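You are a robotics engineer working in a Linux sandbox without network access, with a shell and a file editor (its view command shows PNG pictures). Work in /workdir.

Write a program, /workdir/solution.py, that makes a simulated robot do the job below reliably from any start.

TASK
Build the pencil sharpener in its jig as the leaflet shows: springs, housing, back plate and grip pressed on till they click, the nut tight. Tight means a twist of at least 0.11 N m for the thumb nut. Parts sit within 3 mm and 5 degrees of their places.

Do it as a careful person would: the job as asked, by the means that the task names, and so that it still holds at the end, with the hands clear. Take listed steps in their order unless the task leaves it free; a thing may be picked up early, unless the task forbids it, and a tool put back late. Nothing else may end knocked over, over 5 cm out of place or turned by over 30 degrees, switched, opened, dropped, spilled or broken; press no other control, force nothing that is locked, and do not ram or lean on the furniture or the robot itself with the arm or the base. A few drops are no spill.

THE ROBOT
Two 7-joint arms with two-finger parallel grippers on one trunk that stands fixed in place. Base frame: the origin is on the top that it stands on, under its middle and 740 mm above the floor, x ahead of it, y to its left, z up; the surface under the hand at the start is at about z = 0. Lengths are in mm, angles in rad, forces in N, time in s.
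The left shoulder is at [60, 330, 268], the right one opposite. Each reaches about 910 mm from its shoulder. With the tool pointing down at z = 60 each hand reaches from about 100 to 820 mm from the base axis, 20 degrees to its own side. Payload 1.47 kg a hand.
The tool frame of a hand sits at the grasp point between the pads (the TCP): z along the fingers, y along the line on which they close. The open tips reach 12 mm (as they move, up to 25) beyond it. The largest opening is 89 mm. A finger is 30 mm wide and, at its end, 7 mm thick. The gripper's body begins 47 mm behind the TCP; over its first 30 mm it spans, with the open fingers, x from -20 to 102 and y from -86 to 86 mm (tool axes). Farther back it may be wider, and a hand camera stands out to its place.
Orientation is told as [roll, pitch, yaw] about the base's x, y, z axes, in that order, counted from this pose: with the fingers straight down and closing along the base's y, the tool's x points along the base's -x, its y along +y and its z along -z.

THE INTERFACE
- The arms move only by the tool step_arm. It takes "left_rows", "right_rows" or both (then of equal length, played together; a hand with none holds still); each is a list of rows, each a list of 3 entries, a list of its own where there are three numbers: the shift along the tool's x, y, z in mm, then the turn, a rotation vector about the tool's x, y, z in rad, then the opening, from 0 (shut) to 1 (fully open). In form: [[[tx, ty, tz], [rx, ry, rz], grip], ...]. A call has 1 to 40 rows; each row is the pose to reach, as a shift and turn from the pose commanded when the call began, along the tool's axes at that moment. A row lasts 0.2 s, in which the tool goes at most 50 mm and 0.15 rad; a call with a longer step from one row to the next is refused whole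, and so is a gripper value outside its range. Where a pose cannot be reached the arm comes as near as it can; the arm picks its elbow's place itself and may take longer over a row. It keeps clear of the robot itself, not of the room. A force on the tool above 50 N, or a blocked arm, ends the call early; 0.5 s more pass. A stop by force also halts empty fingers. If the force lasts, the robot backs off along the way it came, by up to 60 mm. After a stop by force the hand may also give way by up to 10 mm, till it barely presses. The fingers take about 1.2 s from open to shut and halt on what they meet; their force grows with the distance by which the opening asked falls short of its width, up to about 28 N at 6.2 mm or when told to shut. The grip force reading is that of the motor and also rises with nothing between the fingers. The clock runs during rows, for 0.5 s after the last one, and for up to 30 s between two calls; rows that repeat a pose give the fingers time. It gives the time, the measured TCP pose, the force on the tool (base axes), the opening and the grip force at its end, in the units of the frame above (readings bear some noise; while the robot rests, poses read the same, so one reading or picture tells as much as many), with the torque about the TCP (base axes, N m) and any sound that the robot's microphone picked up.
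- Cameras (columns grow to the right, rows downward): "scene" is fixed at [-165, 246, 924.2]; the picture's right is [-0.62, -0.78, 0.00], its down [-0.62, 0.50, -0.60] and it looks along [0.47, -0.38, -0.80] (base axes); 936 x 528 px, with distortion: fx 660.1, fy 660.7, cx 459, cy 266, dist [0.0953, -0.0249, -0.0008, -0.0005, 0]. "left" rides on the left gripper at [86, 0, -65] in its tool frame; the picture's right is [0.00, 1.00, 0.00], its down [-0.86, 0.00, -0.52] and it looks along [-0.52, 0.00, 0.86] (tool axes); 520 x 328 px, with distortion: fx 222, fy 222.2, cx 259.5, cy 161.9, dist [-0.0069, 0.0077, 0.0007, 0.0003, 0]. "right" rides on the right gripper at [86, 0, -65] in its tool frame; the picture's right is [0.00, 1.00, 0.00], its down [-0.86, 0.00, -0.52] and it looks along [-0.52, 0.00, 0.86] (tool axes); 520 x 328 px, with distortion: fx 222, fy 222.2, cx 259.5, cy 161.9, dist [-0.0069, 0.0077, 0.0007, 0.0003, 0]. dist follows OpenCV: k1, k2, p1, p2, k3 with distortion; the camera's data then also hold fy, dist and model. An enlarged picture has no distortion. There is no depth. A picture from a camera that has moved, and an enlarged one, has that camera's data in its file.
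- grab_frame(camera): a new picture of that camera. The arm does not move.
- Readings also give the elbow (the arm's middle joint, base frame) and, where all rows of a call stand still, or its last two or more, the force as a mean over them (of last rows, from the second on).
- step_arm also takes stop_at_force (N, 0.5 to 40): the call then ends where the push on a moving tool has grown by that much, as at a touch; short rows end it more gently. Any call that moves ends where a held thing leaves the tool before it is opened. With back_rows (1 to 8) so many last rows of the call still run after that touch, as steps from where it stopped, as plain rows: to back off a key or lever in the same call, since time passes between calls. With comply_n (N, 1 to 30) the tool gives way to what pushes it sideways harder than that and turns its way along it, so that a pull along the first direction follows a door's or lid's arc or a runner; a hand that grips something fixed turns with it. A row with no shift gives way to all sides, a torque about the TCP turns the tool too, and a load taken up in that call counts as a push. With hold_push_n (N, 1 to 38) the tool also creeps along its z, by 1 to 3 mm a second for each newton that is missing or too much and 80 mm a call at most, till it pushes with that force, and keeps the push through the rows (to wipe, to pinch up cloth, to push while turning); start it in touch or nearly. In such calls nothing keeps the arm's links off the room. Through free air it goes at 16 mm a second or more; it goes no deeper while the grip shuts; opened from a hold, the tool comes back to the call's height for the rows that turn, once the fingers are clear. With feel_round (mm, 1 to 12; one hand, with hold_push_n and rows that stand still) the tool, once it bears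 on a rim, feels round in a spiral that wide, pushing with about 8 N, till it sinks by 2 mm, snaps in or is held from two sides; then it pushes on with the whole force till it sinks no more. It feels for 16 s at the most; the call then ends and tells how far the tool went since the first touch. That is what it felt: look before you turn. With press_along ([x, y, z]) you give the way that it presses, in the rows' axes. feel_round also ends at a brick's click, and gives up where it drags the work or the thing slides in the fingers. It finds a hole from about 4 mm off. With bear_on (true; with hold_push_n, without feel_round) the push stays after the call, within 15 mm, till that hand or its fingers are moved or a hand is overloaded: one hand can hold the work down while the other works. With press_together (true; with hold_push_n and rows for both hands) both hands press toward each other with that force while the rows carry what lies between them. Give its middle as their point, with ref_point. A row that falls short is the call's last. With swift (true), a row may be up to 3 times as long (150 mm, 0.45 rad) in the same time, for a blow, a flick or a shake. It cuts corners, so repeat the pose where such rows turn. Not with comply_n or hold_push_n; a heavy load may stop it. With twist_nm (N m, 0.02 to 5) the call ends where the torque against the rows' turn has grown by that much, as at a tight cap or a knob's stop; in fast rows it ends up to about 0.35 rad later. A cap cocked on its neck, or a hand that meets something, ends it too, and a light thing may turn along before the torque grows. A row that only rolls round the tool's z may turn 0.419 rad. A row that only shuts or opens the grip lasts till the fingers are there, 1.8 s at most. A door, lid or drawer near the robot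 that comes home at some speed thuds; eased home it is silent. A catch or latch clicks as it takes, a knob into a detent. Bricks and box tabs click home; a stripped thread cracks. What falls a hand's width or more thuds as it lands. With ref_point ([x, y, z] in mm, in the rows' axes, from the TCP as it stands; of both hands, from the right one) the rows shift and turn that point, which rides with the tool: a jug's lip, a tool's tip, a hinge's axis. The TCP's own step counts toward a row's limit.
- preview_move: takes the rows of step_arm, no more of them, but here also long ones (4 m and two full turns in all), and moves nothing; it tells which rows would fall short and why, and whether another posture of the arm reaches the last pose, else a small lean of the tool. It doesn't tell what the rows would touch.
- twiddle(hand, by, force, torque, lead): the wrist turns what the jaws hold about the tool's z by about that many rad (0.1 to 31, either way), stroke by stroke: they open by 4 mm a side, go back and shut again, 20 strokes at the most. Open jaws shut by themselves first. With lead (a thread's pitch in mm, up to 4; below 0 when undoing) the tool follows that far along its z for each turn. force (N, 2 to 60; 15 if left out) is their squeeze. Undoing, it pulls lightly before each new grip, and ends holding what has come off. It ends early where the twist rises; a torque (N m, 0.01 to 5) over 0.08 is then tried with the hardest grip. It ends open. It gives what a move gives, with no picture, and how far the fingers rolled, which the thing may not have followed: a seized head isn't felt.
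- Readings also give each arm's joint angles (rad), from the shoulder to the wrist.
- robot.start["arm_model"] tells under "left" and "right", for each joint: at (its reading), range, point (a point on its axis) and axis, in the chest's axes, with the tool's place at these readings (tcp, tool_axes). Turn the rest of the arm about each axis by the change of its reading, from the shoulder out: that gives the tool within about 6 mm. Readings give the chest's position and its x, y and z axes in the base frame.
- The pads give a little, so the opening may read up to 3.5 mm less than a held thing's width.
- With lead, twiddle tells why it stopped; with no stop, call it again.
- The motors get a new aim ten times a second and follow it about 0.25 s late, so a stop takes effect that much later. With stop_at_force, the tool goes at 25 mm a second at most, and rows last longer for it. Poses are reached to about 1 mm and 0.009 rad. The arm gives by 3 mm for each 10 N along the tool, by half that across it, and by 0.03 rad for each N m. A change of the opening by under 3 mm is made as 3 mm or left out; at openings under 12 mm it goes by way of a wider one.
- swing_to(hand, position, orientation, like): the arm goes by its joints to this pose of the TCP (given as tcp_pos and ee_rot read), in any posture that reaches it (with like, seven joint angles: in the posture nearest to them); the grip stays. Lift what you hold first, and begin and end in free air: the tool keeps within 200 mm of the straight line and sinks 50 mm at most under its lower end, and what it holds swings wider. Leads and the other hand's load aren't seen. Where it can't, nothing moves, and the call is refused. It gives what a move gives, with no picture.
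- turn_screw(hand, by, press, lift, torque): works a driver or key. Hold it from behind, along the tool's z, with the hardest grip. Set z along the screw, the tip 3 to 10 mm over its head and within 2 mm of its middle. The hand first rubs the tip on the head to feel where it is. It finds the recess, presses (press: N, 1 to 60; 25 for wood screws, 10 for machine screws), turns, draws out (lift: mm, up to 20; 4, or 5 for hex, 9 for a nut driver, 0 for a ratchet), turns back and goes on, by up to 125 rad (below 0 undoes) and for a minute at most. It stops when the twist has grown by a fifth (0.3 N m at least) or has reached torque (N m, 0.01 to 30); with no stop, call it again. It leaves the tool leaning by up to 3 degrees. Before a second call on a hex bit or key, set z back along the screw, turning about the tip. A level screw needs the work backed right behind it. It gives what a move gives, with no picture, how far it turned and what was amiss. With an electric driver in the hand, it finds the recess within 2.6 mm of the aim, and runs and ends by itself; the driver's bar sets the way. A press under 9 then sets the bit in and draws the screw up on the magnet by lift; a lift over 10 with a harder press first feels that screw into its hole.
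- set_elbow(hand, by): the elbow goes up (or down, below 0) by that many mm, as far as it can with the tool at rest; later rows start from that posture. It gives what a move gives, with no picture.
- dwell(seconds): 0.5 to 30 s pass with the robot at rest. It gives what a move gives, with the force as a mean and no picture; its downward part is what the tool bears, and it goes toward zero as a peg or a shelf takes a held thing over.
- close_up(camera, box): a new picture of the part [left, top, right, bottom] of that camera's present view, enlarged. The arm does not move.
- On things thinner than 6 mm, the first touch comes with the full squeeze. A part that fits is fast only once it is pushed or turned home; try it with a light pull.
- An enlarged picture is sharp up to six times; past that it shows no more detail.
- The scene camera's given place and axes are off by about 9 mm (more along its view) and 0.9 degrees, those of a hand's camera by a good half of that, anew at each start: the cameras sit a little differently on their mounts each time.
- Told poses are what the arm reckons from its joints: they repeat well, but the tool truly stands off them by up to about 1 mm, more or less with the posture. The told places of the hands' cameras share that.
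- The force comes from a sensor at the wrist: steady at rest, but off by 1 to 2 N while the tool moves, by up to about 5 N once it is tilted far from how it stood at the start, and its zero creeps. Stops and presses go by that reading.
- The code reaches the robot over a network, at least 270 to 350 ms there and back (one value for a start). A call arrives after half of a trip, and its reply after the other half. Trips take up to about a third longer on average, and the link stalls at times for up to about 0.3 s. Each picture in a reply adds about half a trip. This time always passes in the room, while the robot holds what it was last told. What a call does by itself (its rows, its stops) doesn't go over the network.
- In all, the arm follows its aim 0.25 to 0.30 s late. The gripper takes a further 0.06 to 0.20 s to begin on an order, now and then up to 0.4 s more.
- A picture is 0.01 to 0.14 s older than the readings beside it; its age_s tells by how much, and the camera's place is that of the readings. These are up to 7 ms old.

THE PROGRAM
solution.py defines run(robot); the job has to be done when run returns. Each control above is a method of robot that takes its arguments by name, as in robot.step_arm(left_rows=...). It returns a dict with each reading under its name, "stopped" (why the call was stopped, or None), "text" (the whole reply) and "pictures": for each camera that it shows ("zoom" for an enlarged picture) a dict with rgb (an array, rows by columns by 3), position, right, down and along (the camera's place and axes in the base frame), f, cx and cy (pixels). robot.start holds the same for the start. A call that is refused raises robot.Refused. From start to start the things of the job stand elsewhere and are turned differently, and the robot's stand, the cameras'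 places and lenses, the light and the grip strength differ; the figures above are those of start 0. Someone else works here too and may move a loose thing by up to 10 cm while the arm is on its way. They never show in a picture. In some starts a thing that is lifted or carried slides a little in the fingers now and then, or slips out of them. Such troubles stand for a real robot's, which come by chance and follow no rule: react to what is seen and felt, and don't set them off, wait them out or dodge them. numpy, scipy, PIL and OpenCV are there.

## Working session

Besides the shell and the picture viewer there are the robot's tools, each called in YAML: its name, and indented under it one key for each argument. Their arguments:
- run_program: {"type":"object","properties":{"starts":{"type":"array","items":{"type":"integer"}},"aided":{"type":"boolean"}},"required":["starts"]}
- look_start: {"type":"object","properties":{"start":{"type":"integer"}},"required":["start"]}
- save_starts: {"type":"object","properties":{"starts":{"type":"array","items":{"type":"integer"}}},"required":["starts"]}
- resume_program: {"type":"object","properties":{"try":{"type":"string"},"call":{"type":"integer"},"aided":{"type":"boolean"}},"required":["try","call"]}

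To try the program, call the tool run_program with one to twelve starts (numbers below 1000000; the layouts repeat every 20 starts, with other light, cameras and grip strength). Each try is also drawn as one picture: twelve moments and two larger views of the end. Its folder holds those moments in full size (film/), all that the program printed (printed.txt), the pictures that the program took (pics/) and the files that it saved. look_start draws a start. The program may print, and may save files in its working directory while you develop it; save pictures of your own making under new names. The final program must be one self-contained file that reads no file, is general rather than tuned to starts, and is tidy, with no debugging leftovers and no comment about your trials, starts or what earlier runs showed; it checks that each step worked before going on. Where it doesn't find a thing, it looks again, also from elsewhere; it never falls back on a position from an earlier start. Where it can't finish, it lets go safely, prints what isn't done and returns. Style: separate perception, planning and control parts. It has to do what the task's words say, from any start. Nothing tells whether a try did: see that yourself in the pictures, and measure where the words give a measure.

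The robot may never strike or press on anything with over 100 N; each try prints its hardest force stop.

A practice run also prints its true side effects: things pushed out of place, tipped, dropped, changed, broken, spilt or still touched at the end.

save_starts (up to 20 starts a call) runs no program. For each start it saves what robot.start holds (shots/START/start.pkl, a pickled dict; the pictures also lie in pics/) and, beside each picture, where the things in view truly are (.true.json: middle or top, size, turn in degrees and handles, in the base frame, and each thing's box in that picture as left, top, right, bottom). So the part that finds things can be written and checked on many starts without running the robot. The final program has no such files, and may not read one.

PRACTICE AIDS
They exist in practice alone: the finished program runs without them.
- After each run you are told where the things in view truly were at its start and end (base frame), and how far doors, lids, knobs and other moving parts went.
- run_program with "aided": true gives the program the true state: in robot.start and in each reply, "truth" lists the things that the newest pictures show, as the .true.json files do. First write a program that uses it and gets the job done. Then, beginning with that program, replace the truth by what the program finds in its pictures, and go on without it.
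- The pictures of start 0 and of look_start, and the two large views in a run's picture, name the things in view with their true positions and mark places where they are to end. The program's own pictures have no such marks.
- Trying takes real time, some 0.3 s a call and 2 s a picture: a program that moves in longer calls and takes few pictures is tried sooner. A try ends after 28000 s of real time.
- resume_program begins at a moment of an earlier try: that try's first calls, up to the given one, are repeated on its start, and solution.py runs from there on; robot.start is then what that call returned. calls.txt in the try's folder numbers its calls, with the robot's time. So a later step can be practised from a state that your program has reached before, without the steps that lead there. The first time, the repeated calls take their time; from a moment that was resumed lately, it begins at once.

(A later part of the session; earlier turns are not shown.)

```bash
cd /workdir && python dev/crop.py 047_start131:75 047_start134:74 047_start135:74 047_start121:158 2>&1 | tail -3 | cut -c1-200; awk '/== fit the drawer/,/== saved after fit the drawer/' runs/047_start121/log.txt | cut -c1-170 | grep -v "   seek drawer" | head -120
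```

```text
== fit the drawer call 314 t 490.6 real 711 cpu 40 pics 87
   approach right fit [381.58   1.39 102.63  -1.62  -0.  ] w46 aside0.0 lean0.0 c0.4 t500.3
  066 locate drawer 0.53 [0.3 -0.5 0.1|-0.000 -0.000 0.002] True truth[ 0.2 -0.7 -0.5] yaw -103.0 tilt 0
  067 locate drawer 0.49 [0.0 -0.1 0.1|0.000 -0.000 -0.000] True truth[ 0.2 -0.5 -0.6] yaw -103.0 tilt 0
  068 locate_held drawer 0.58 (firm 0.58 loose 0.58) [0.2 0.1 -0.6|-0.002 -0.011 0.001]  truth[ 0.7 -0.5 -0.6] yaw -103.0 tilt 0
  069 locate_held drawer 0.62 (firm 0.62 loose 0.62) [0.3 0.1 -0.8|-0.003 -0.006 0.000]  truth[ 0.4 -0.  -0. ] yaw -103.0 tilt 0
   grasp w 46.0 now 46.0 F[ 0.4 -0.2 -0.5]
!! Setback in 'fit the drawer': the part slipped out of the fingers. call 328
   # 329 step_arm stopped in row 1 (right hand): the held thing left the tool; the commanded pose is now the measured one  [128.6, 44.6, 116.0] t 513.0
!! Setback in 'fit the drawer': a move of the right arm ended early: stopped in row 1 (right hand): the held thing left the tool; the commanded pose is now the measured o
   seek_fallen 070 drawer 0.37 at [151.96 -38.91  22.48] tilt 1.50 views 6 truth[ 0.6 -0.4 -1.3] yaw -134.0 tilt 90
   seek_fallen 071 drawer 0.45 at [152.24 -38.83  23.59] tilt 1.58 views 6 truth[ 0.3 -0.4 -0.5] yaw -134.0 tilt 90
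   seek_fallen 072 drawer 0.31 at [192.74 -75.87  24.65] tilt 1.59 views 6 truth[-1.4 -1.  -1.2] yaw -134.0 tilt 90
   seek_fallen 073 drawer 0.40 at [191.72 -75.23  23.19] tilt 1.56 views 6 truth[-0.5 -1.8 -0.4] yaw -134.0 tilt 90
   seek_fallen 074 drawer 0.56 at [151.67 -39.05  23.54] tilt 1.58 views 6 truth[ 0.9 -0.1 -0.2] yaw -134.0 tilt 90
   seek_fallen 075 drawer 0.26 at [309.82 263.94  54.21] tilt 3.12 views 6 truth[-137.9 -321.3   -4.2] yaw -134.0 tilt 90
   seek_fallen 076 drawer 0.27 at [360.26 249.01  20.29] tilt 1.54 views 6 truth[-183.8 -333.7    1.8] yaw -134.0 tilt 90
   seek_fallen 077 drawer 0.24 at [ 372.54 -397.19   21.02] tilt 1.55 views 6 truth[-197.5  366.1    1.5] yaw -134.0 tilt 90
   seek_fallen 078 drawer 0.30 at [ 366.15 -292.49   39.03] tilt 1.80 views 6 truth[-220.2  238.    -9.8] yaw -134.0 tilt 90
   # 427 swing_to REFUSED it found no way there; nothing moved
   seek_fallen 079 drawer 0.17 at [ 292.24 -510.01   21.38] tilt 1.57 views 6 truth[-100.   434.1    1.6] yaw -134.0 tilt 90
   seek_fallen 080 drawer 0.33 at [231.86 -84.63  22.85] tilt 1.55 views 6 truth[-34.2  35.2  -0.4] yaw -134.0 tilt 90
   seek_fallen 081 drawer 0.35 at [152.07 -38.8   23.43] tilt 1.57 views 6 truth[ 0.4 -0.5 -0.3] yaw -134.0 tilt 90
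   approach right FETCH [289.19   1.13  97.96  -1.9    0.  ] w42 aside0 lean0 c3.6 t803.1
  082 locate drawer 0.24 [-1.4 0.1 0.7|0.001 0.032 -0.002] False truth[-0.3 -0.3 -1.2] yaw -134.0 tilt 90
!! Setback in 'fit the drawer': the drawer isn't where it was. call 464
   seek_fallen 083 drawer 0.34 at [192.13 -77.19  24.54] tilt 1.60 views 6 truth[-0.5  0.6 -0.8] yaw -134.0 tilt 90
   seek_fallen 084 drawer 0.40 at [151.52 -38.64  23.96] tilt 1.58 views 6 truth[ 1.  -0.6 -0.7] yaw -134.0 tilt 90
   seek_fallen 085 drawer 0.55 at [152.29 -38.71  23.55] tilt 1.58 views 6 truth[ 0.3 -0.5 -0.3] yaw -134.0 tilt 90
   seek_fallen 086 drawer 0.40 at [191.21 -74.45  23.09] tilt 1.56 views 6 truth[-0.1 -2.6 -0.3] yaw -134.0 tilt 90
   seek_fallen 087 drawer 0.23 at [ 222.93 -411.55   22.23] tilt 1.60 views 6 truth[-71.1 371.6   1.6] yaw -134.0 tilt 90
   seek_fallen 088 drawer 0.15 at [ 285.16 -159.26   21.38] tilt 1.57 views 6 truth[-113.6  128.3    1.6] yaw -134.0 tilt 90
   seek_fallen 089 drawer 0.25 at [301.04 290.59  21.39] tilt 1.57 views 6 truth[-132.7 -321.8    1.6] yaw -134.0 tilt 90
   seek_fallen 090 drawer 0.29 at [361.74 250.46  21.6 ] tilt 1.58 views 6 truth[-185.6 -335.2    1.7] yaw -134.0 tilt 90
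   seek_fallen 091 drawer 0.18 at [ 290.71 -511.09   21.54] tilt 1.58 views 6 truth[-98.6 435.1   1.6] yaw -134.0 tilt 90
   seek_fallen 092 drawer 0.33 at [233.03 -87.33  22.76] tilt 1.55 views 6 truth[-35.3  37.7  -0.4] yaw -134.0 tilt 90
   seek_fallen 093 drawer 0.35 at [151.83 -38.18  23.11] tilt 1.55 views 6 truth[ 0.7 -1.  -0.7] yaw -134.0 tilt 90
   approach right FETCH [289.73   1.14  95.99  -1.9    0.  ] w42 aside0 lean0 c3.6 t1075.9
  094 locate drawer 0.38 [0.3 0.0 1.4|-0.000 -0.003 -0.000] True truth[-0.4 -0.3 -0.7] yaw -134.0 tilt 90
  095 locate drawer 0.40 [-0.1 -0.0 0.6|0.000 -0.002 -0.000] True truth[-0.8  0.3 -0.7] yaw -134.0 tilt 90
  096 locate_held drawer 0.41 (firm 0.41 loose 0.43) [-0.4 0.1 -0.1|-0.002 -0.022 -0.026]  truth[-0.6  0.3 -0.7] yaw 47.0 tilt 90
  097 locate_held drawer 0.40 (firm 0.40 loose 0.46) [0.2 0.1 -0.1|0.002 -0.009 -0.011]  truth[-0.3 -0.1 -1.1] yaw 42.0 tilt 90
   grasp w 42.1 now 42.1 F[ 0.6 -0.6 -0.5]
  098 locate_held drawer 0.43 (firm 0.43 loose 0.45) [0.2 0.1 -0.8|-0.002 -0.032 -0.011]  truth[-0.1 -0.2 -0.7] yaw 31.0 tilt 90
   # 606 step_arm touch  [174.2, -38.6, 34.3] t 1108.9
   set_down [313.15   1.2   69.3   -1.18  -0.01]
   seek_fallen 099 drawer 0.37 at [130.46 -39.21  22.  ] tilt 1.55 views 6 truth[ 1.5 -0.1  0.3] yaw -90.0 tilt 90
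   seek_fallen 100 drawer 0.46 at [132.24 -37.96  23.19] tilt 1.57 views 6 truth[-0.3 -0.9 -0.3] yaw -90.0 tilt 90
   seek_fallen 101 drawer 0.51 at [131.39 -38.48  23.37] tilt 1.58 views 6 truth[ 0.6 -0.5 -0.1] yaw -90.0 tilt 90
   seek_fallen 102 drawer 0.48 at [132.73 -38.48  23.39] tilt 1.57 views 6 truth[-0.8 -0.3 -0.5] yaw -90.0 tilt 90
   seek_fallen 103 drawer 0.32 at [307.8  295.58  22.59] tilt 1.62 views 6 truth[-153.1 -307.9    1.7] yaw -90.0 tilt 90
   seek_fallen 104 drawer 0.29 at [360.02 249.27  20.5 ] tilt 1.55 views 6 truth[-196.6 -314.9    2. ] yaw -90.0 tilt 90
   seek_fallen 105 drawer 0.38 at [ 369.47 -396.93   21.29] tilt 1.56 views 6 truth[-206.8  384.7    1.5] yaw -90.0 tilt 90
   seek_fallen 106 drawer 0.35 at [ 365.11 -290.02   35.77] tilt 1.80 views 6 truth[-232.2  254.6   -6.5] yaw -90.0 tilt 90
   seek_fallen 107 drawer 0.25 at [ 254.14 -159.8    20.93] tilt 1.55 views 6 truth[-98.9 147.6   1.6] yaw -90.0 tilt 90
   seek_fallen 108 drawer 0.34 at [227.62 -46.22  54.6 ] tilt 1.76 views 6 truth[-68.4  33.8 -26.6] yaw -90.0 tilt 90
   seek_fallen 109 drawer 0.35 at [ 130.67 -150.15   21.12] tilt 1.56 views 6 truth[ 11.9 132.7   1.6] yaw -90.0 tilt 90
   seek_fallen 110 drawer 0.32 at [131.96 -38.82  23.37] tilt 1.57 views 6 truth[-0.  -0.3 -0.3] yaw -90.0 tilt 90
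   approach right FETCH [324.98   1.11  99.67  -1.1    0.47] w42 aside13 lean0.47 c0.3 t1403.7
  111 locate drawer 0.21 [-1.7 0.1 1.9|-0.000 0.031 -0.001] False truth[-0.4 -1.   0.4] yaw -90.0 tilt 90
!! Setback in 'fit the drawer': the drawer isn't where it was. call 756
   seek_fallen 112 drawer 0.36 at [130.56 -39.23  21.59] tilt 1.55 views 6 truth[ 1.4 -0.1  0.8] yaw -90.0 tilt 90
   seek_fallen 113 drawer 0.47 at [132.17 -37.96  23.2 ] tilt 1.57 views 6 truth[-0.2 -0.8 -0.3] yaw -90.0 tilt 90
   seek_fallen 114 drawer 0.52 at [131.02 -38.41  23.45] tilt 1.58 views 6 truth[ 0.9 -0.6 -0.2] yaw -90.0 tilt 90
   seek_fallen 115 drawer 0.48 at [132.22 -39.35  23.37] tilt 1.57 views 6 truth[-0.3  0.5 -0.4] yaw -90.0 tilt 90
   seek_fallen 116 drawer 0.31 at [305.64 295.39  22.68] tilt 1.62 views 6 truth[-150.8 -307.7    1.6] yaw -90.0 tilt 90
   seek_fallen 117 drawer 0.24 at [323.49 255.84  78.15] tilt 1.48 views 6 truth[-191.  -299.8  -57.6] yaw -90.0 tilt 90
   seek_fallen 118 drawer 0.31 at [ 362.17 -449.62   21.  ] tilt 1.55 views 6 truth[-206.6  383.8    1.4] yaw -90.0 tilt 90
   seek_fallen 119 drawer 0.29 at [ 470.35 -314.89   24.  ] tilt 1.35 views 6 truth[-285.2  272.3   -6.8] yaw -90.0 tilt 90
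   seek_fallen 120 drawer 0.25 at [ 384.38 -354.34   54.42] tilt 3.12 views 6 truth[-224.9  315.1   -4.4] yaw -90.0 tilt 90
   seek_fallen 121 drawer 0.30 at [ 259.16 -159.1    28.71] tilt 1.02 views 6 truth[-119.1  133.2  -19.9] yaw -90.0 tilt 90
   seek_fallen 122 drawer 0.49 at [131.81 -37.71  23.48] tilt 1.58 views 6 truth[ 0.1 -1.1 -0.4] yaw -90.0 tilt 90
   approach right FETCH [324.95   1.11  99.14  -1.1    0.47] w42 aside13 lean0.47 c0.3 t1643.9
  123 locate drawer 0.23 [-0.6 -0.1 1.1|-0.000 0.010 -0.000] False truth[ 0.3 -0.4  0.7] yaw -90.0 tilt 90
!! Setback in 'fit the drawer': the drawer isn't where it was. call 875
   seek_fallen 124 drawer 0.35 at [130.87 -38.77  21.59] tilt 1.54 views 6 truth[ 1.1 -0.3  0.7] yaw -90.0 tilt 90
   seek_fallen 125 drawer 0.48 at [131.6  -37.85  23.47] tilt 1.58 views 6 truth[ 0.3 -0.9 -0.4] yaw -90.0 tilt 90
   seek_fallen 126 drawer 0.51 at [131.21 -38.43  23.35] tilt 1.58 views 6 truth[ 0.7 -0.5 -0.1] yaw -90.0 tilt 90
   seek_fallen 127 drawer 0.48 at [132.07 -38.99  23.48] tilt 1.57 views 6 truth[-0.1  0.2 -0.5] yaw -90.0 tilt 90
   seek_fallen 128 drawer 0.31 at [305.43 295.07  22.61] tilt 1.62 views 6 truth[-150.5 -307.4    1.7] yaw -90.0 tilt 90
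   seek_fallen 129 drawer 0.32 at [358.25 248.81  20.04] tilt 1.53 views 6 truth[-195.1 -314.5    1.9] yaw -90.0 tilt 90
   seek_fallen 130 drawer 0.24 at [ 372.61 -397.15   20.57] tilt 1.53 views 6 truth[-210.7  385.     1.5] yaw -90.0 tilt 90
   seek_fallen 131 drawer 0.34 at [ 361.96 -311.79   35.91] tilt 1.81 views 6 truth[-229.   276.4   -6.5] yaw -90.0 tilt 90
   seek_fallen 132 drawer 0.24 at [ 257.47 -158.92   20.97] tilt 1.55 views 6 truth[-101.   146.8    1.5] yaw -90.0 tilt 90
   seek_fallen 133 drawer 0.23 at [  86.66 -209.17   53.16] tilt 2.18 views 6 truth[ 50.6 174.7 -14.7] yaw -90.0 tilt 90
   seek_fallen 134 drawer 0.23 at [ 163.74 -112.44   21.94] tilt 1.59 views 6 truth[-20.   95.8   1.6] yaw -90.0 tilt 90
   seek_fallen 135 drawer 0.33 at [293.98  29.51  33.93] tilt 1.82 views 6 truth[-128.7  -43.    -4.3] yaw -90.0 tilt 90
   approach right FETCH [324.91   1.11  99.29  -1.11   0.47] w42 aside13 lean0.47 c0.3 t1972.5
  136 locate drawer 0.37 [1.2 -0.2 1.6|0.000 -0.016 -0.000] True truth[-0.6 -1.1  0.9] yaw -90.0 tilt 90
  137 locate drawer 0.41 [-0.1 0.1 -0.9|-0.000 -0.010 -0.000] True truth[ 0.4 -0.7  0.8] yaw -90.0 tilt 90
  138 locate_held drawer 0.40 (firm 0.40 loose 0.42) [1.3 -0.2 -0.5|-0.018 -0.010 -0.031]  truth[ 0.6 -1.2  0.4] yaw 98.0 tilt 90
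  139 locate_held drawer 0.48 (firm 0.48 loose 0.46) [0.5 0.2 0.3|-0.010 -0.027 -0.005]  truth[ 0.7 -0.1  0. ] yaw 85.0 tilt 90
   grasp w 41.6 now 41.6 F[-0.7 -1.3 -0.8]
  140 locate_held drawer 0.48 (firm 0.48 loose 0.48) [0.5 0.2 0.3|-0.010 -0.027 -0.006]  truth[ 0.7 -0.1  0. ] yaw 92.0 tilt 90
   # 1037 step_arm touch  [184.2, 2.5, 41.9] t 2010.7
   set_down [354.78   1.21  76.9   -2.8   -1.1 ]
   seek_fallen 141 drawer 0.53 at [184.08 -11.85   0.4 ] tilt 0.00 views 6 truth[-0.1 -0.2 -0.4] yaw -90.0 tilt 0
   approach right fit [341.58   1.2  102.63  -1.21  -0.  ] w46 aside0.0 lean0.0 c0.3 t2064.8
  142 locate drawer 0.53 [0.1 0.1 0.1|0.000 -0.000 0.001] True truth[-0.1 -0.2 -0.6] yaw -90.0 tilt 0
  143 locate drawer 0.48 [0.2 0.1 0.0|0.000 -0.000 -0.002] True truth[-0.4 -0.3 -0.6] yaw -90.0 tilt 0
  144 locate_held drawer 0.58 (firm 0.58 loose 0.58) [-0.6 0.1 -0.2|-0.001 -0.008 -0.000]  truth[ 0.  -0.5 -0.6] yaw -90.0 tilt 0
  145 locate_held drawer 0.60 (firm 0.60 loose 0.60) [-0.4 0.0 -0.5|-0.001 -0.004 0.001]  truth[ 0.4 -0.3 -0.4] yaw -90.0 tilt 0
   grasp w 46.0 now 46.0 F[-0.5 -1.6 -0.6]
  146 locate_held drawer 0.60 (firm 0.60 loose 0.60) [-0.4 0.1 -0.5|-0.001 -0.004 0.003]  truth[ 0.5 -0.6 -0.1] yaw -90.0 tilt 0
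  147 locate_held drawer 0.63 (firm 0.63 loose 0.63) [-0.7 0.1 -0.3|-0.002 0.001 0.001]  truth[-0.5 -0.  -0.1] yaw -90.0 tilt 0
  148 locate_jig jig 0.35 [0.4 0.1 -0.1|-0.000 -0.000 0.014]  
  149 locate_fitted front plate 0.41 [0.1 0.1 0.0|0.000 -0.000 -0.010] seat [-0.9 -0.3 0.1|0.000 -0.000 -0.014]  truth[ 0.4 -0.2 -0.1] yaw -90.0 tilt 0
   line_up 16 [-0.5 -0.5 0.1|-0.002 -0.002 -0.003]
   # 1077 step_arm touch  [242.0, -119.3, 79.2] t 2095.9
   feel_down [-0.2 -0.1 0.8|-0.002 -0.002 -0.003] F[-0.7 -1.6  0.5] w46.0
  150 locate_fitted drawer 0.54 [-0.7 -0.0 0.1|0.000 -0.000 -0.002] seat [-1.6 0.0 0.1|0.000 -0.000 -0.008]  truth[ 1.   0.2 -0.2] yaw -90.0 tilt 0
  151 seated drawer 0.58 [-0.1 0.0 0.5|0.001 -0.005 -0.002] seat [-1.0 0.1 0.5|0.001 -0.005 -0.009] True truth[ 0.6  0.2 -0.6] yaw -90.0 tilt 0
== saved after fit the drawer call 1081
```

View /workdir/pics/o.png

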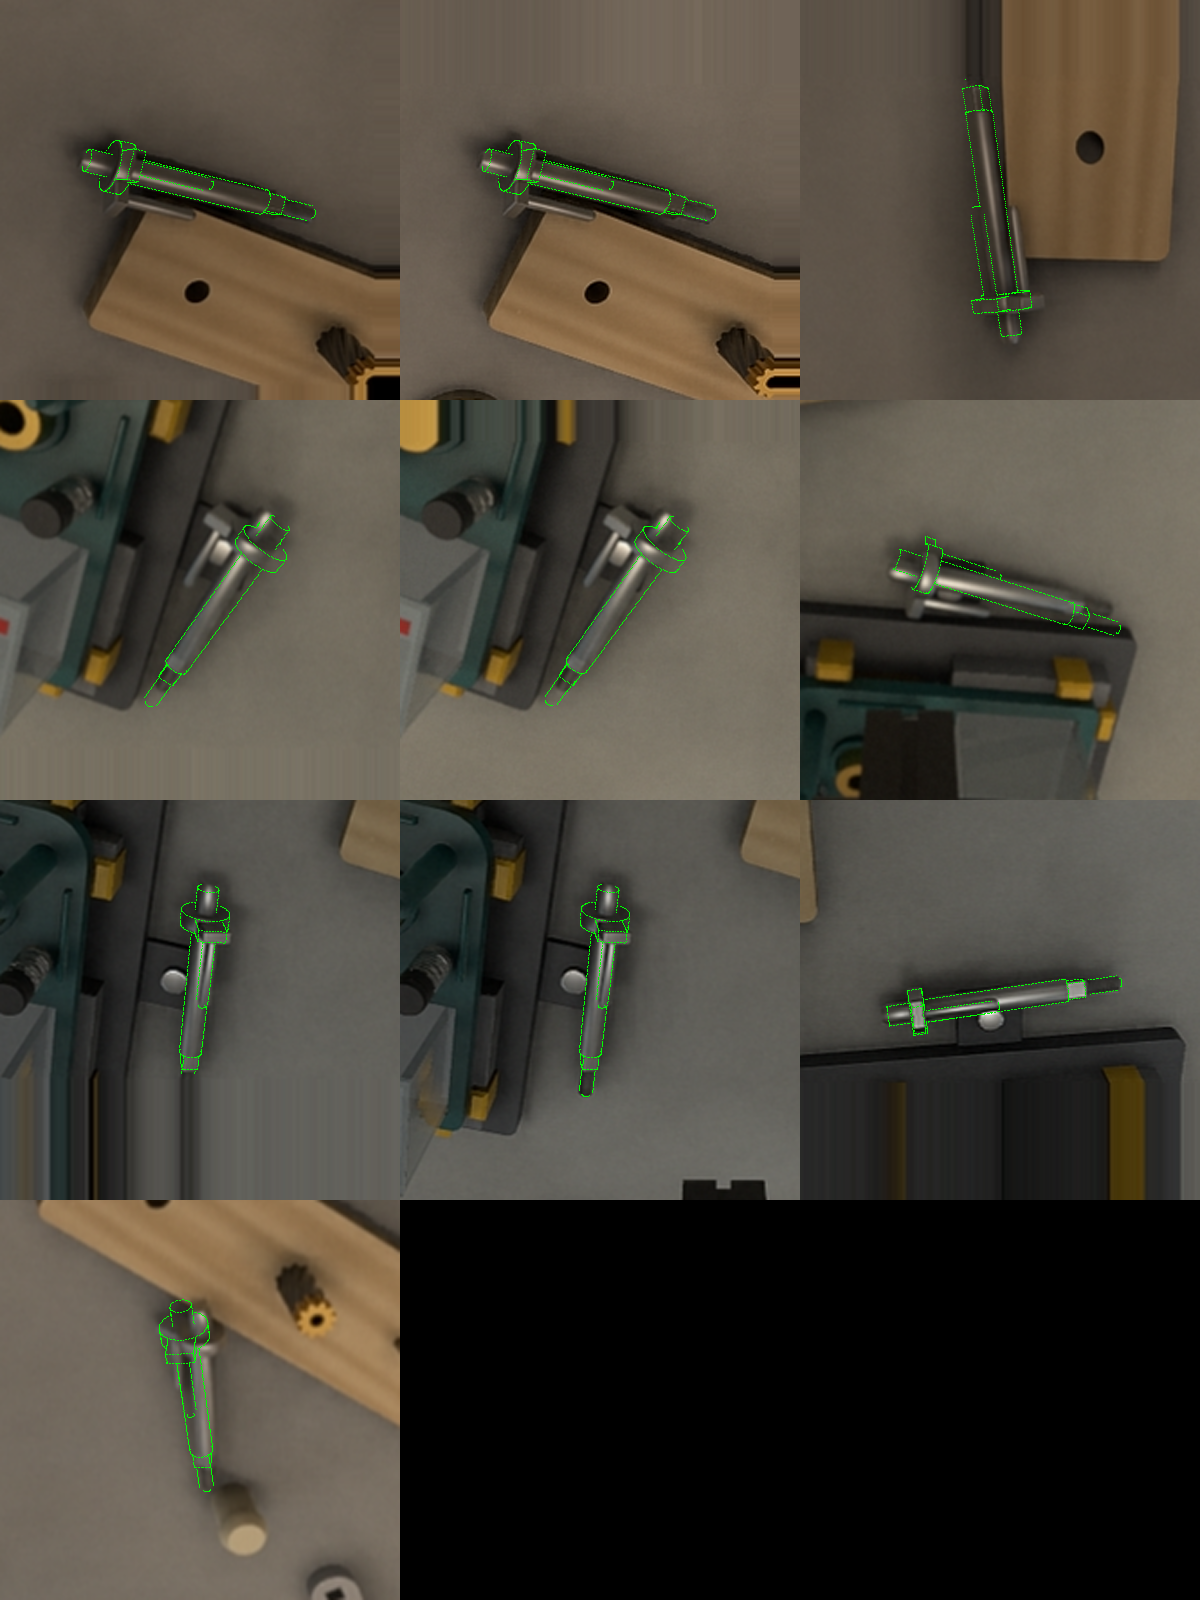

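```bash
cd /workdir && awk '/== fit the spindle/,/== fit the roller/' runs/047_start130/log.txt | grep -v "   seek" | cut -c1-200 | tail -22; awk '/== fit the ring/,0' runs/047_start130/log.txt | cut -c1-210 | head -64
```

```text
  076 locate spindle 0.70 [-0.0 0.5 -0.0|0.002 0.000 -0.002] True truth[0.3 0.2 0.4] yaw 159.0 tilt 44
  077 locate_held spindle 0.48 (firm 0.48 loose 0.50) [0.0 2.0 0.3|-0.016 0.022 -0.116]  truth[-0.1 -0.3 -0.1] yaw 160.0 tilt 44
  078 locate_held spindle 0.31 (firm 0.18 loose 0.31) SLID [1.2 2.4 -2.2|-0.014 -0.039 -0.179]  truth[1.2 0.5 3.3] yaw 163.0 tilt 45
  079 locate_held spindle 0.43 (firm 0.25 loose 0.43) SLID [-2.0 2.4 0.5|-0.012 -0.047 -0.185]  truth[ 2.5  0.6 -0.7] yaw 163.0 tilt 45
   grasp w 8.3 now 8.0 F[0.  1.6 0.9]
  080 locate_held spindle 0.43 (firm 0.29 loose 0.43) SLID [3.8 4.4 -1.3|-0.018 0.067 -0.358]  truth[ 1.5 -0.2  1.2] yaw -168.0 tilt 18
  081 locate_held spindle 0.49 (firm 0.38 loose 0.49) SLID [6.5 4.5 -3.3|-0.015 0.110 -0.375]  truth[2.3 0.4 3.9] yaw -168.0 tilt 18
  082 locate_held spindle 0.49 (firm 0.49 loose 0.50) [6.8 4.5 -3.5|-0.011 0.086 -0.392]  truth[2.4 0.5 4.7] yaw -157.0 tilt 3
  083 locate_jig jig 0.41 [-0.9 0.3 -0.2|-0.000 0.000 -0.003]  
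  084 locate_fitted bush 0.31 [1.0 -0.3 -0.0|-0.000 0.000 0.000] seat [0.2 -0.8 -0.0|-0.000 0.000 -0.001]  truth[-1.   2.7  2.1] yaw -65.0 tilt 20
   line_up 14 [0.2 0.1 0.2|-0.001 0.001 0.003]
   feel_down [1.2 0.1 -3.1|-0.001 -0.001 0.003] F[-0.6 -0.3  0.2] w8.0
  085 locate_fitted spindle 0.71 [-1.1 -0.7 -0.0|0.001 -0.004 0.232] seat [0.2 -0.1 -0.0|0.001 -0.004 0.484]  truth[ 0.3  0.3 -0. ] yaw -153.0 tilt 0
  086 seated spindle 0.51 [-0.9 -0.9 -0.1|0.001 -0.002 0.172] seat [0.2 -0.1 -0.1|0.001 -0.002 0.175] True truth[ 0.7 -0.7  0.1] yaw -153.0 tilt 0
== saved after fit the spindle call 354
== turn the spindle to its place call 354 t 626.9 real 998 cpu 130 pics 134
  087 locate_spindle spindle 0.50 [-0.1 0.0 0.3|-0.000 0.002 -0.202] seat [0.1 -0.2 0.3|0.000 -0.002 0.482]  truth[ 0.2  0.3 -0.3] yaw -153.0 tilt 0
   roll -0.48 z113.6 w33.6
  088 locate_spindle spindle 0.53 [-0.6 -0.0 0.4|0.000 -0.001 0.101] seat [-0.4 -0.0 0.4|0.002 -0.004 0.000]  truth[ 0.   0.8 -0.5] yaw 180.0 tilt 0
   truth [('spindle', [293.0, -119.0, 77.0], 180.0, 0), ('crank', [227.0, -469.0, 12.0], -98.0, 0), ('thumb nut', [194.0, -546.0, 7.0], -89.0, 0)] jig yaw -0.1
== saved after turn the spindle to its place call 379
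== fit the roller call 379 t 670.2 real 1055 cpu 135 pics 141
== fit the ring gear call 409 t 712.4 real 1117 cpu 138 pics 151
   approach right FETCH [118.05  -0.33  60.69   0.04   0.3 ] w42 aside12 lean0.3 c0.9 t724.2
  101 locate ring gear 0.67 [0.2 -0.1 -0.2|0.000 0.000 -0.009] True truth[ 0.6  0.4 -0.2] yaw -48.0 tilt 0
  102 locate ring gear 0.63 [0.2 0.1 -0.1|0.000 0.000 -0.001] True truth[ 0.8  0.5 -0.1] yaw -48.0 tilt 0
  103 locate_held ring gear 0.60 (firm 0.60 loose 0.60) [0.0 0.6 -0.6|-0.006 0.005 0.005]  truth[ 1.   0.2 -0.1] yaw -48.0 tilt 0
  104 locate_held ring gear 0.56 (firm 0.56 loose 0.56) [0.1 0.6 -0.7|-0.005 0.006 0.009]  truth[ 1.2 -0.2  0.1] yaw -48.0 tilt 0
   grasp w 41.6 now 41.6 F[ 0.2 -1.1  0.1]
  105 locate_held ring gear 0.56 (firm 0.56 loose 0.56) [0.1 0.6 -0.7|-0.005 0.005 0.009]  truth[ 0.2 -0.2  0.1] yaw -48.0 tilt 0
   # 430 step_arm touch  [304.4, -447.3, 29.2] t 748.6
   set_down [270.57  -0.45  64.2    0.15   0.31]
   approach right fit [275.19  -0.45  57.02  -0.39  -0.  ] w42 aside0.0 lean0.0 c0.1 t759.5
  106 locate ring gear 0.66 [0.6 -0.1 -0.3|-0.000 -0.000 0.003] True truth[ 0.2  0.1 -0.1] yaw -48.0 tilt 0
  107 locate ring gear 0.63 [-0.3 0.1 -0.2|-0.000 -0.000 -0.004] True truth[0.6 0.  0.1] yaw -48.0 tilt 0
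  108 locate_held ring gear 0.60 (firm 0.60 loose 0.61) [0.3 0.5 -1.0|-0.007 -0.008 0.001]  truth[0.9 0.4 0.3] yaw -48.0 tilt 0
  109 locate_held ring gear 0.53 (firm 0.53 loose 0.53) [0.4 0.5 -1.0|-0.008 -0.007 -0.002]  truth[ 0.4 -0.   0.7] yaw -48.0 tilt 0
   grasp w 41.6 now 41.6 F[-0.1 -1.3 -0.4]
  110 locate_held ring gear 0.52 (firm 0.52 loose 0.52) [0.5 0.6 -1.0|-0.008 -0.004 -0.003]  truth[1.  0.1 0.3] yaw -45.0 tilt 0
  111 locate_held ring gear 0.52 (firm 0.52 loose 0.53) [0.4 0.5 -1.1|-0.008 -0.006 0.001]  truth[0.5 0.8 0.9] yaw -45.0 tilt 0
  112 locate_jig jig 0.37 [-0.2 0.5 -0.4|-0.000 0.000 -0.009]  
  113 locate_fitted front plate 0.52 [-0.2 0.4 0.0|0.000 -0.000 0.007] seat [-0.7 0.1 -0.1|0.000 -0.000 0.007]  truth[0.  1.  0.4] yaw -90.0 tilt 0
   line_up 14 [-0.5 0.5 -0.1|0.005 -0.009 -0.000]
   # 456 step_arm touch  [296.0, -119.6, 97.2] t 791.2
   feel_down [0.2 -0.7 -0.2|-0.002 0.003 -0.000] F[-0.6 -0.7  0.5] w41.6
  114 locate_fitted spindle 0.67 [-0.2 0.5 -0.0|0.001 -0.001 0.255] seat [-0.1 -0.1 0.0|0.001 0.001 0.020]  truth[0.6 0.1 0.3] yaw 180.0 tilt 0
  115 locate_fitted ring gear 0.58 [-0.0 -0.6 -0.0|-0.000 -0.000 0.000] seat [-0.3 0.1 -0.0|-0.000 -0.000 0.007]  truth[0.6 0.  0.4] yaw -45.0 tilt 0
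  116 seated ring gear 0.60 [-0.1 -0.5 -0.3|-0.004 -0.006 -0.005] seat [-0.4 0.2 -0.3|-0.004 -0.006 0.002] True truth[ 0.7 -0.1  0.6] yaw -45.0 tilt 0
== saved after fit the ring gear call 461
== fit the housing call 461 t 797.2 real 1230 cpu 144 pics 165
   approach right fit [666.09   1.12  98.57  -1.02  -0.  ] w58 aside0.0 lean0.0 c0.3 t805.9
  117 locate housing 0.83 [0.2 -0.1 -0.2|0.000 -0.000 -0.001] True truth[-0.6  0.7 -0.2] yaw -85.0 tilt 0
  118 locate housing 0.82 [-0.3 0.1 -0.1|0.000 -0.000 -0.000] True truth[-0.3  0.6 -0.1] yaw -85.0 tilt 0
  119 locate_held housing 0.82 (firm 0.82 loose 0.82) [0.3 0.4 -0.6|-0.008 0.002 0.002]  truth[-0.4  0.2 -0.2] yaw -85.0 tilt 0
  120 locate_held housing 0.88 (firm 0.88 loose 0.88) [0.2 0.4 -0.6|-0.008 0.001 0.002]  truth[-0.2  0.1  0.2] yaw -85.0 tilt 0
   grasp w 57.9 now 57.9 F[-0.5 -0.6 -1.5]
  121 locate_held housing 0.89 (firm 0.89 loose 0.89) [0.2 0.4 -0.5|-0.008 0.001 0.001]  truth[-0.6  0.6  0.3] yaw -90.0 tilt 0
  122 locate_held housing 0.88 (firm 0.88 loose 0.88) [0.2 0.4 -0.5|-0.008 0.002 0.001]  truth[-0.2  0.3  0.5] yaw -90.0 tilt 0
  123 locate_jig jig 0.39 [0.9 -0.2 -0.2|-0.000 0.000 0.004]  
  124 locate_fitted front plate 0.42 [0.1 0.0 0.0|0.000 0.000 -0.005] seat [-0.6 0.2 -0.0|0.000 0.000 0.002]  truth[0.1 0.1 0.5] yaw -90.0 tilt 0
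   line_up 56 [0.3 -0.7 -0.3|0.005 0.005 -0.002]
   # 486 step_arm touch  [267.9, -121.1, 108.0] t 838.3
   feel_down [-0.6 -0.3 9.4|-0.002 -0.002 0.004] F[ 3.1 -1.   4. ] w57.9
  125 locate_held housing 0.79 (firm 0.45 loose 0.79) SLID [-1.2 0.4 -0.3|-0.007 -0.119 0.000]  truth[-0.   0.2 -0.2] yaw -90.0 tilt 7
  126 locate_held housing 0.81 (firm 0.39 loose 0.81) SLID [-1.2 0.3 -0.4|-0.007 -0.118 -0.000]  truth[-0.1  0.1 -0.1] yaw -90.0 tilt 7
!! Setback in 'fit the housing': the housing has slid in the fingers. call 500
  127 locate_held housing 0.89 (firm 0.89 loose 0.89) [-1.2 0.4 -0.2|-0.005 -0.119 0.000]  truth[ 0.  -0.  -0.9] yaw -90.0 tilt 8
   # 510 step_arm touch  [187.9, 52.1, 57.5] t 887.2
   set_down [402.48   1.25  92.5   -1.25  -0.12]
   approach right fit [403.26   1.24  98.57  -1.24  -0.  ] w58 aside0.0 lean0.0 c0.3 t897.1
  128 locate housing 0.88 [-0.0 -0.1 -0.1|-0.000 -0.000 -0.003] True truth[-0.1  0.1 -0.3] yaw -90.0 tilt 0
  129 locate housing 0.87 [0.1 0.1 0.0|-0.000 -0.000 0.001] True truth[-0.2  0.  -0.3] yaw -90.0 tilt 0
  130 locate_held housing 0.85 (firm 0.85 loose 0.85) [0.2 0.3 -0.1|-0.001 0.004 -0.001]  truth[-0.2  0.6 -0.2] yaw -90.0 tilt 0
  131 locate_held housing 0.90 (firm 0.90 loose 0.90) [0.1 0.3 -0.1|-0.001 0.003 -0.001]  truth[-0.1  0.6 -0.5] yaw -90.0 tilt 0
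   grasp w 57.9 now 57.9 F[-0.6 -0.5 -0.9]
  132 locate_held housing 0.89 (firm 0.89 loose 0.89) [0.1 0.3 -0.0|-0.001 0.003 -0.001]  truth[-0.   0.2 -0.7] yaw -90.0 tilt 0
  133 locate_held housing 0.87 (firm 0.87 loose 0.87) [0.1 0.3 -0.1|-0.001 0.004 -0.001]  truth[-0.5  0.5 -0.7] yaw -90.0 tilt 0
  134 locate_jig jig 0.38 [-0.7 -0.3 0.6|0.000 0.000 0.000]  
  135 locate_fitted front plate 0.46 [0.1 -0.1 0.0|-0.000 0.000 -0.002] seat [-0.6 0.1 -0.0|-0.000 0.000 0.005]  truth[-0.2  0.7 -0.1] yaw -90.0 tilt 0
   line_up 56 [-0.0 0.3 0.2|-0.000 -0.008 -0.006]
   # 537 step_arm touch  [268.1, -120.1, 111.1] t 927.4
   # 542 step_arm touch  [269.4, -120.3, 99.2] t 934.0
   # 547 step_arm touch  [268.4, -119.2, 97.3] t 940.3
   feel_down [0.7 -1.2 9.0|-0.002 0.000 -0.003] F[ 1.6  1.  -0.2] w57.9
  136 locate_held housing 0.79 (firm 0.50 loose 0.79) SLID [-1.1 0.3 0.2|-0.002 -0.089 -0.001]  truth[ 0.1 -0.2 -0.3] yaw -90.0 tilt 5
  137 locate_held housing 0.81 (firm 0.53 loose 0.81) SLID [-1.1 0.3 0.1|-0.001 -0.089 -0.001]  truth[ 0.  -0.2 -0.2] yaw -90.0 tilt 5
```

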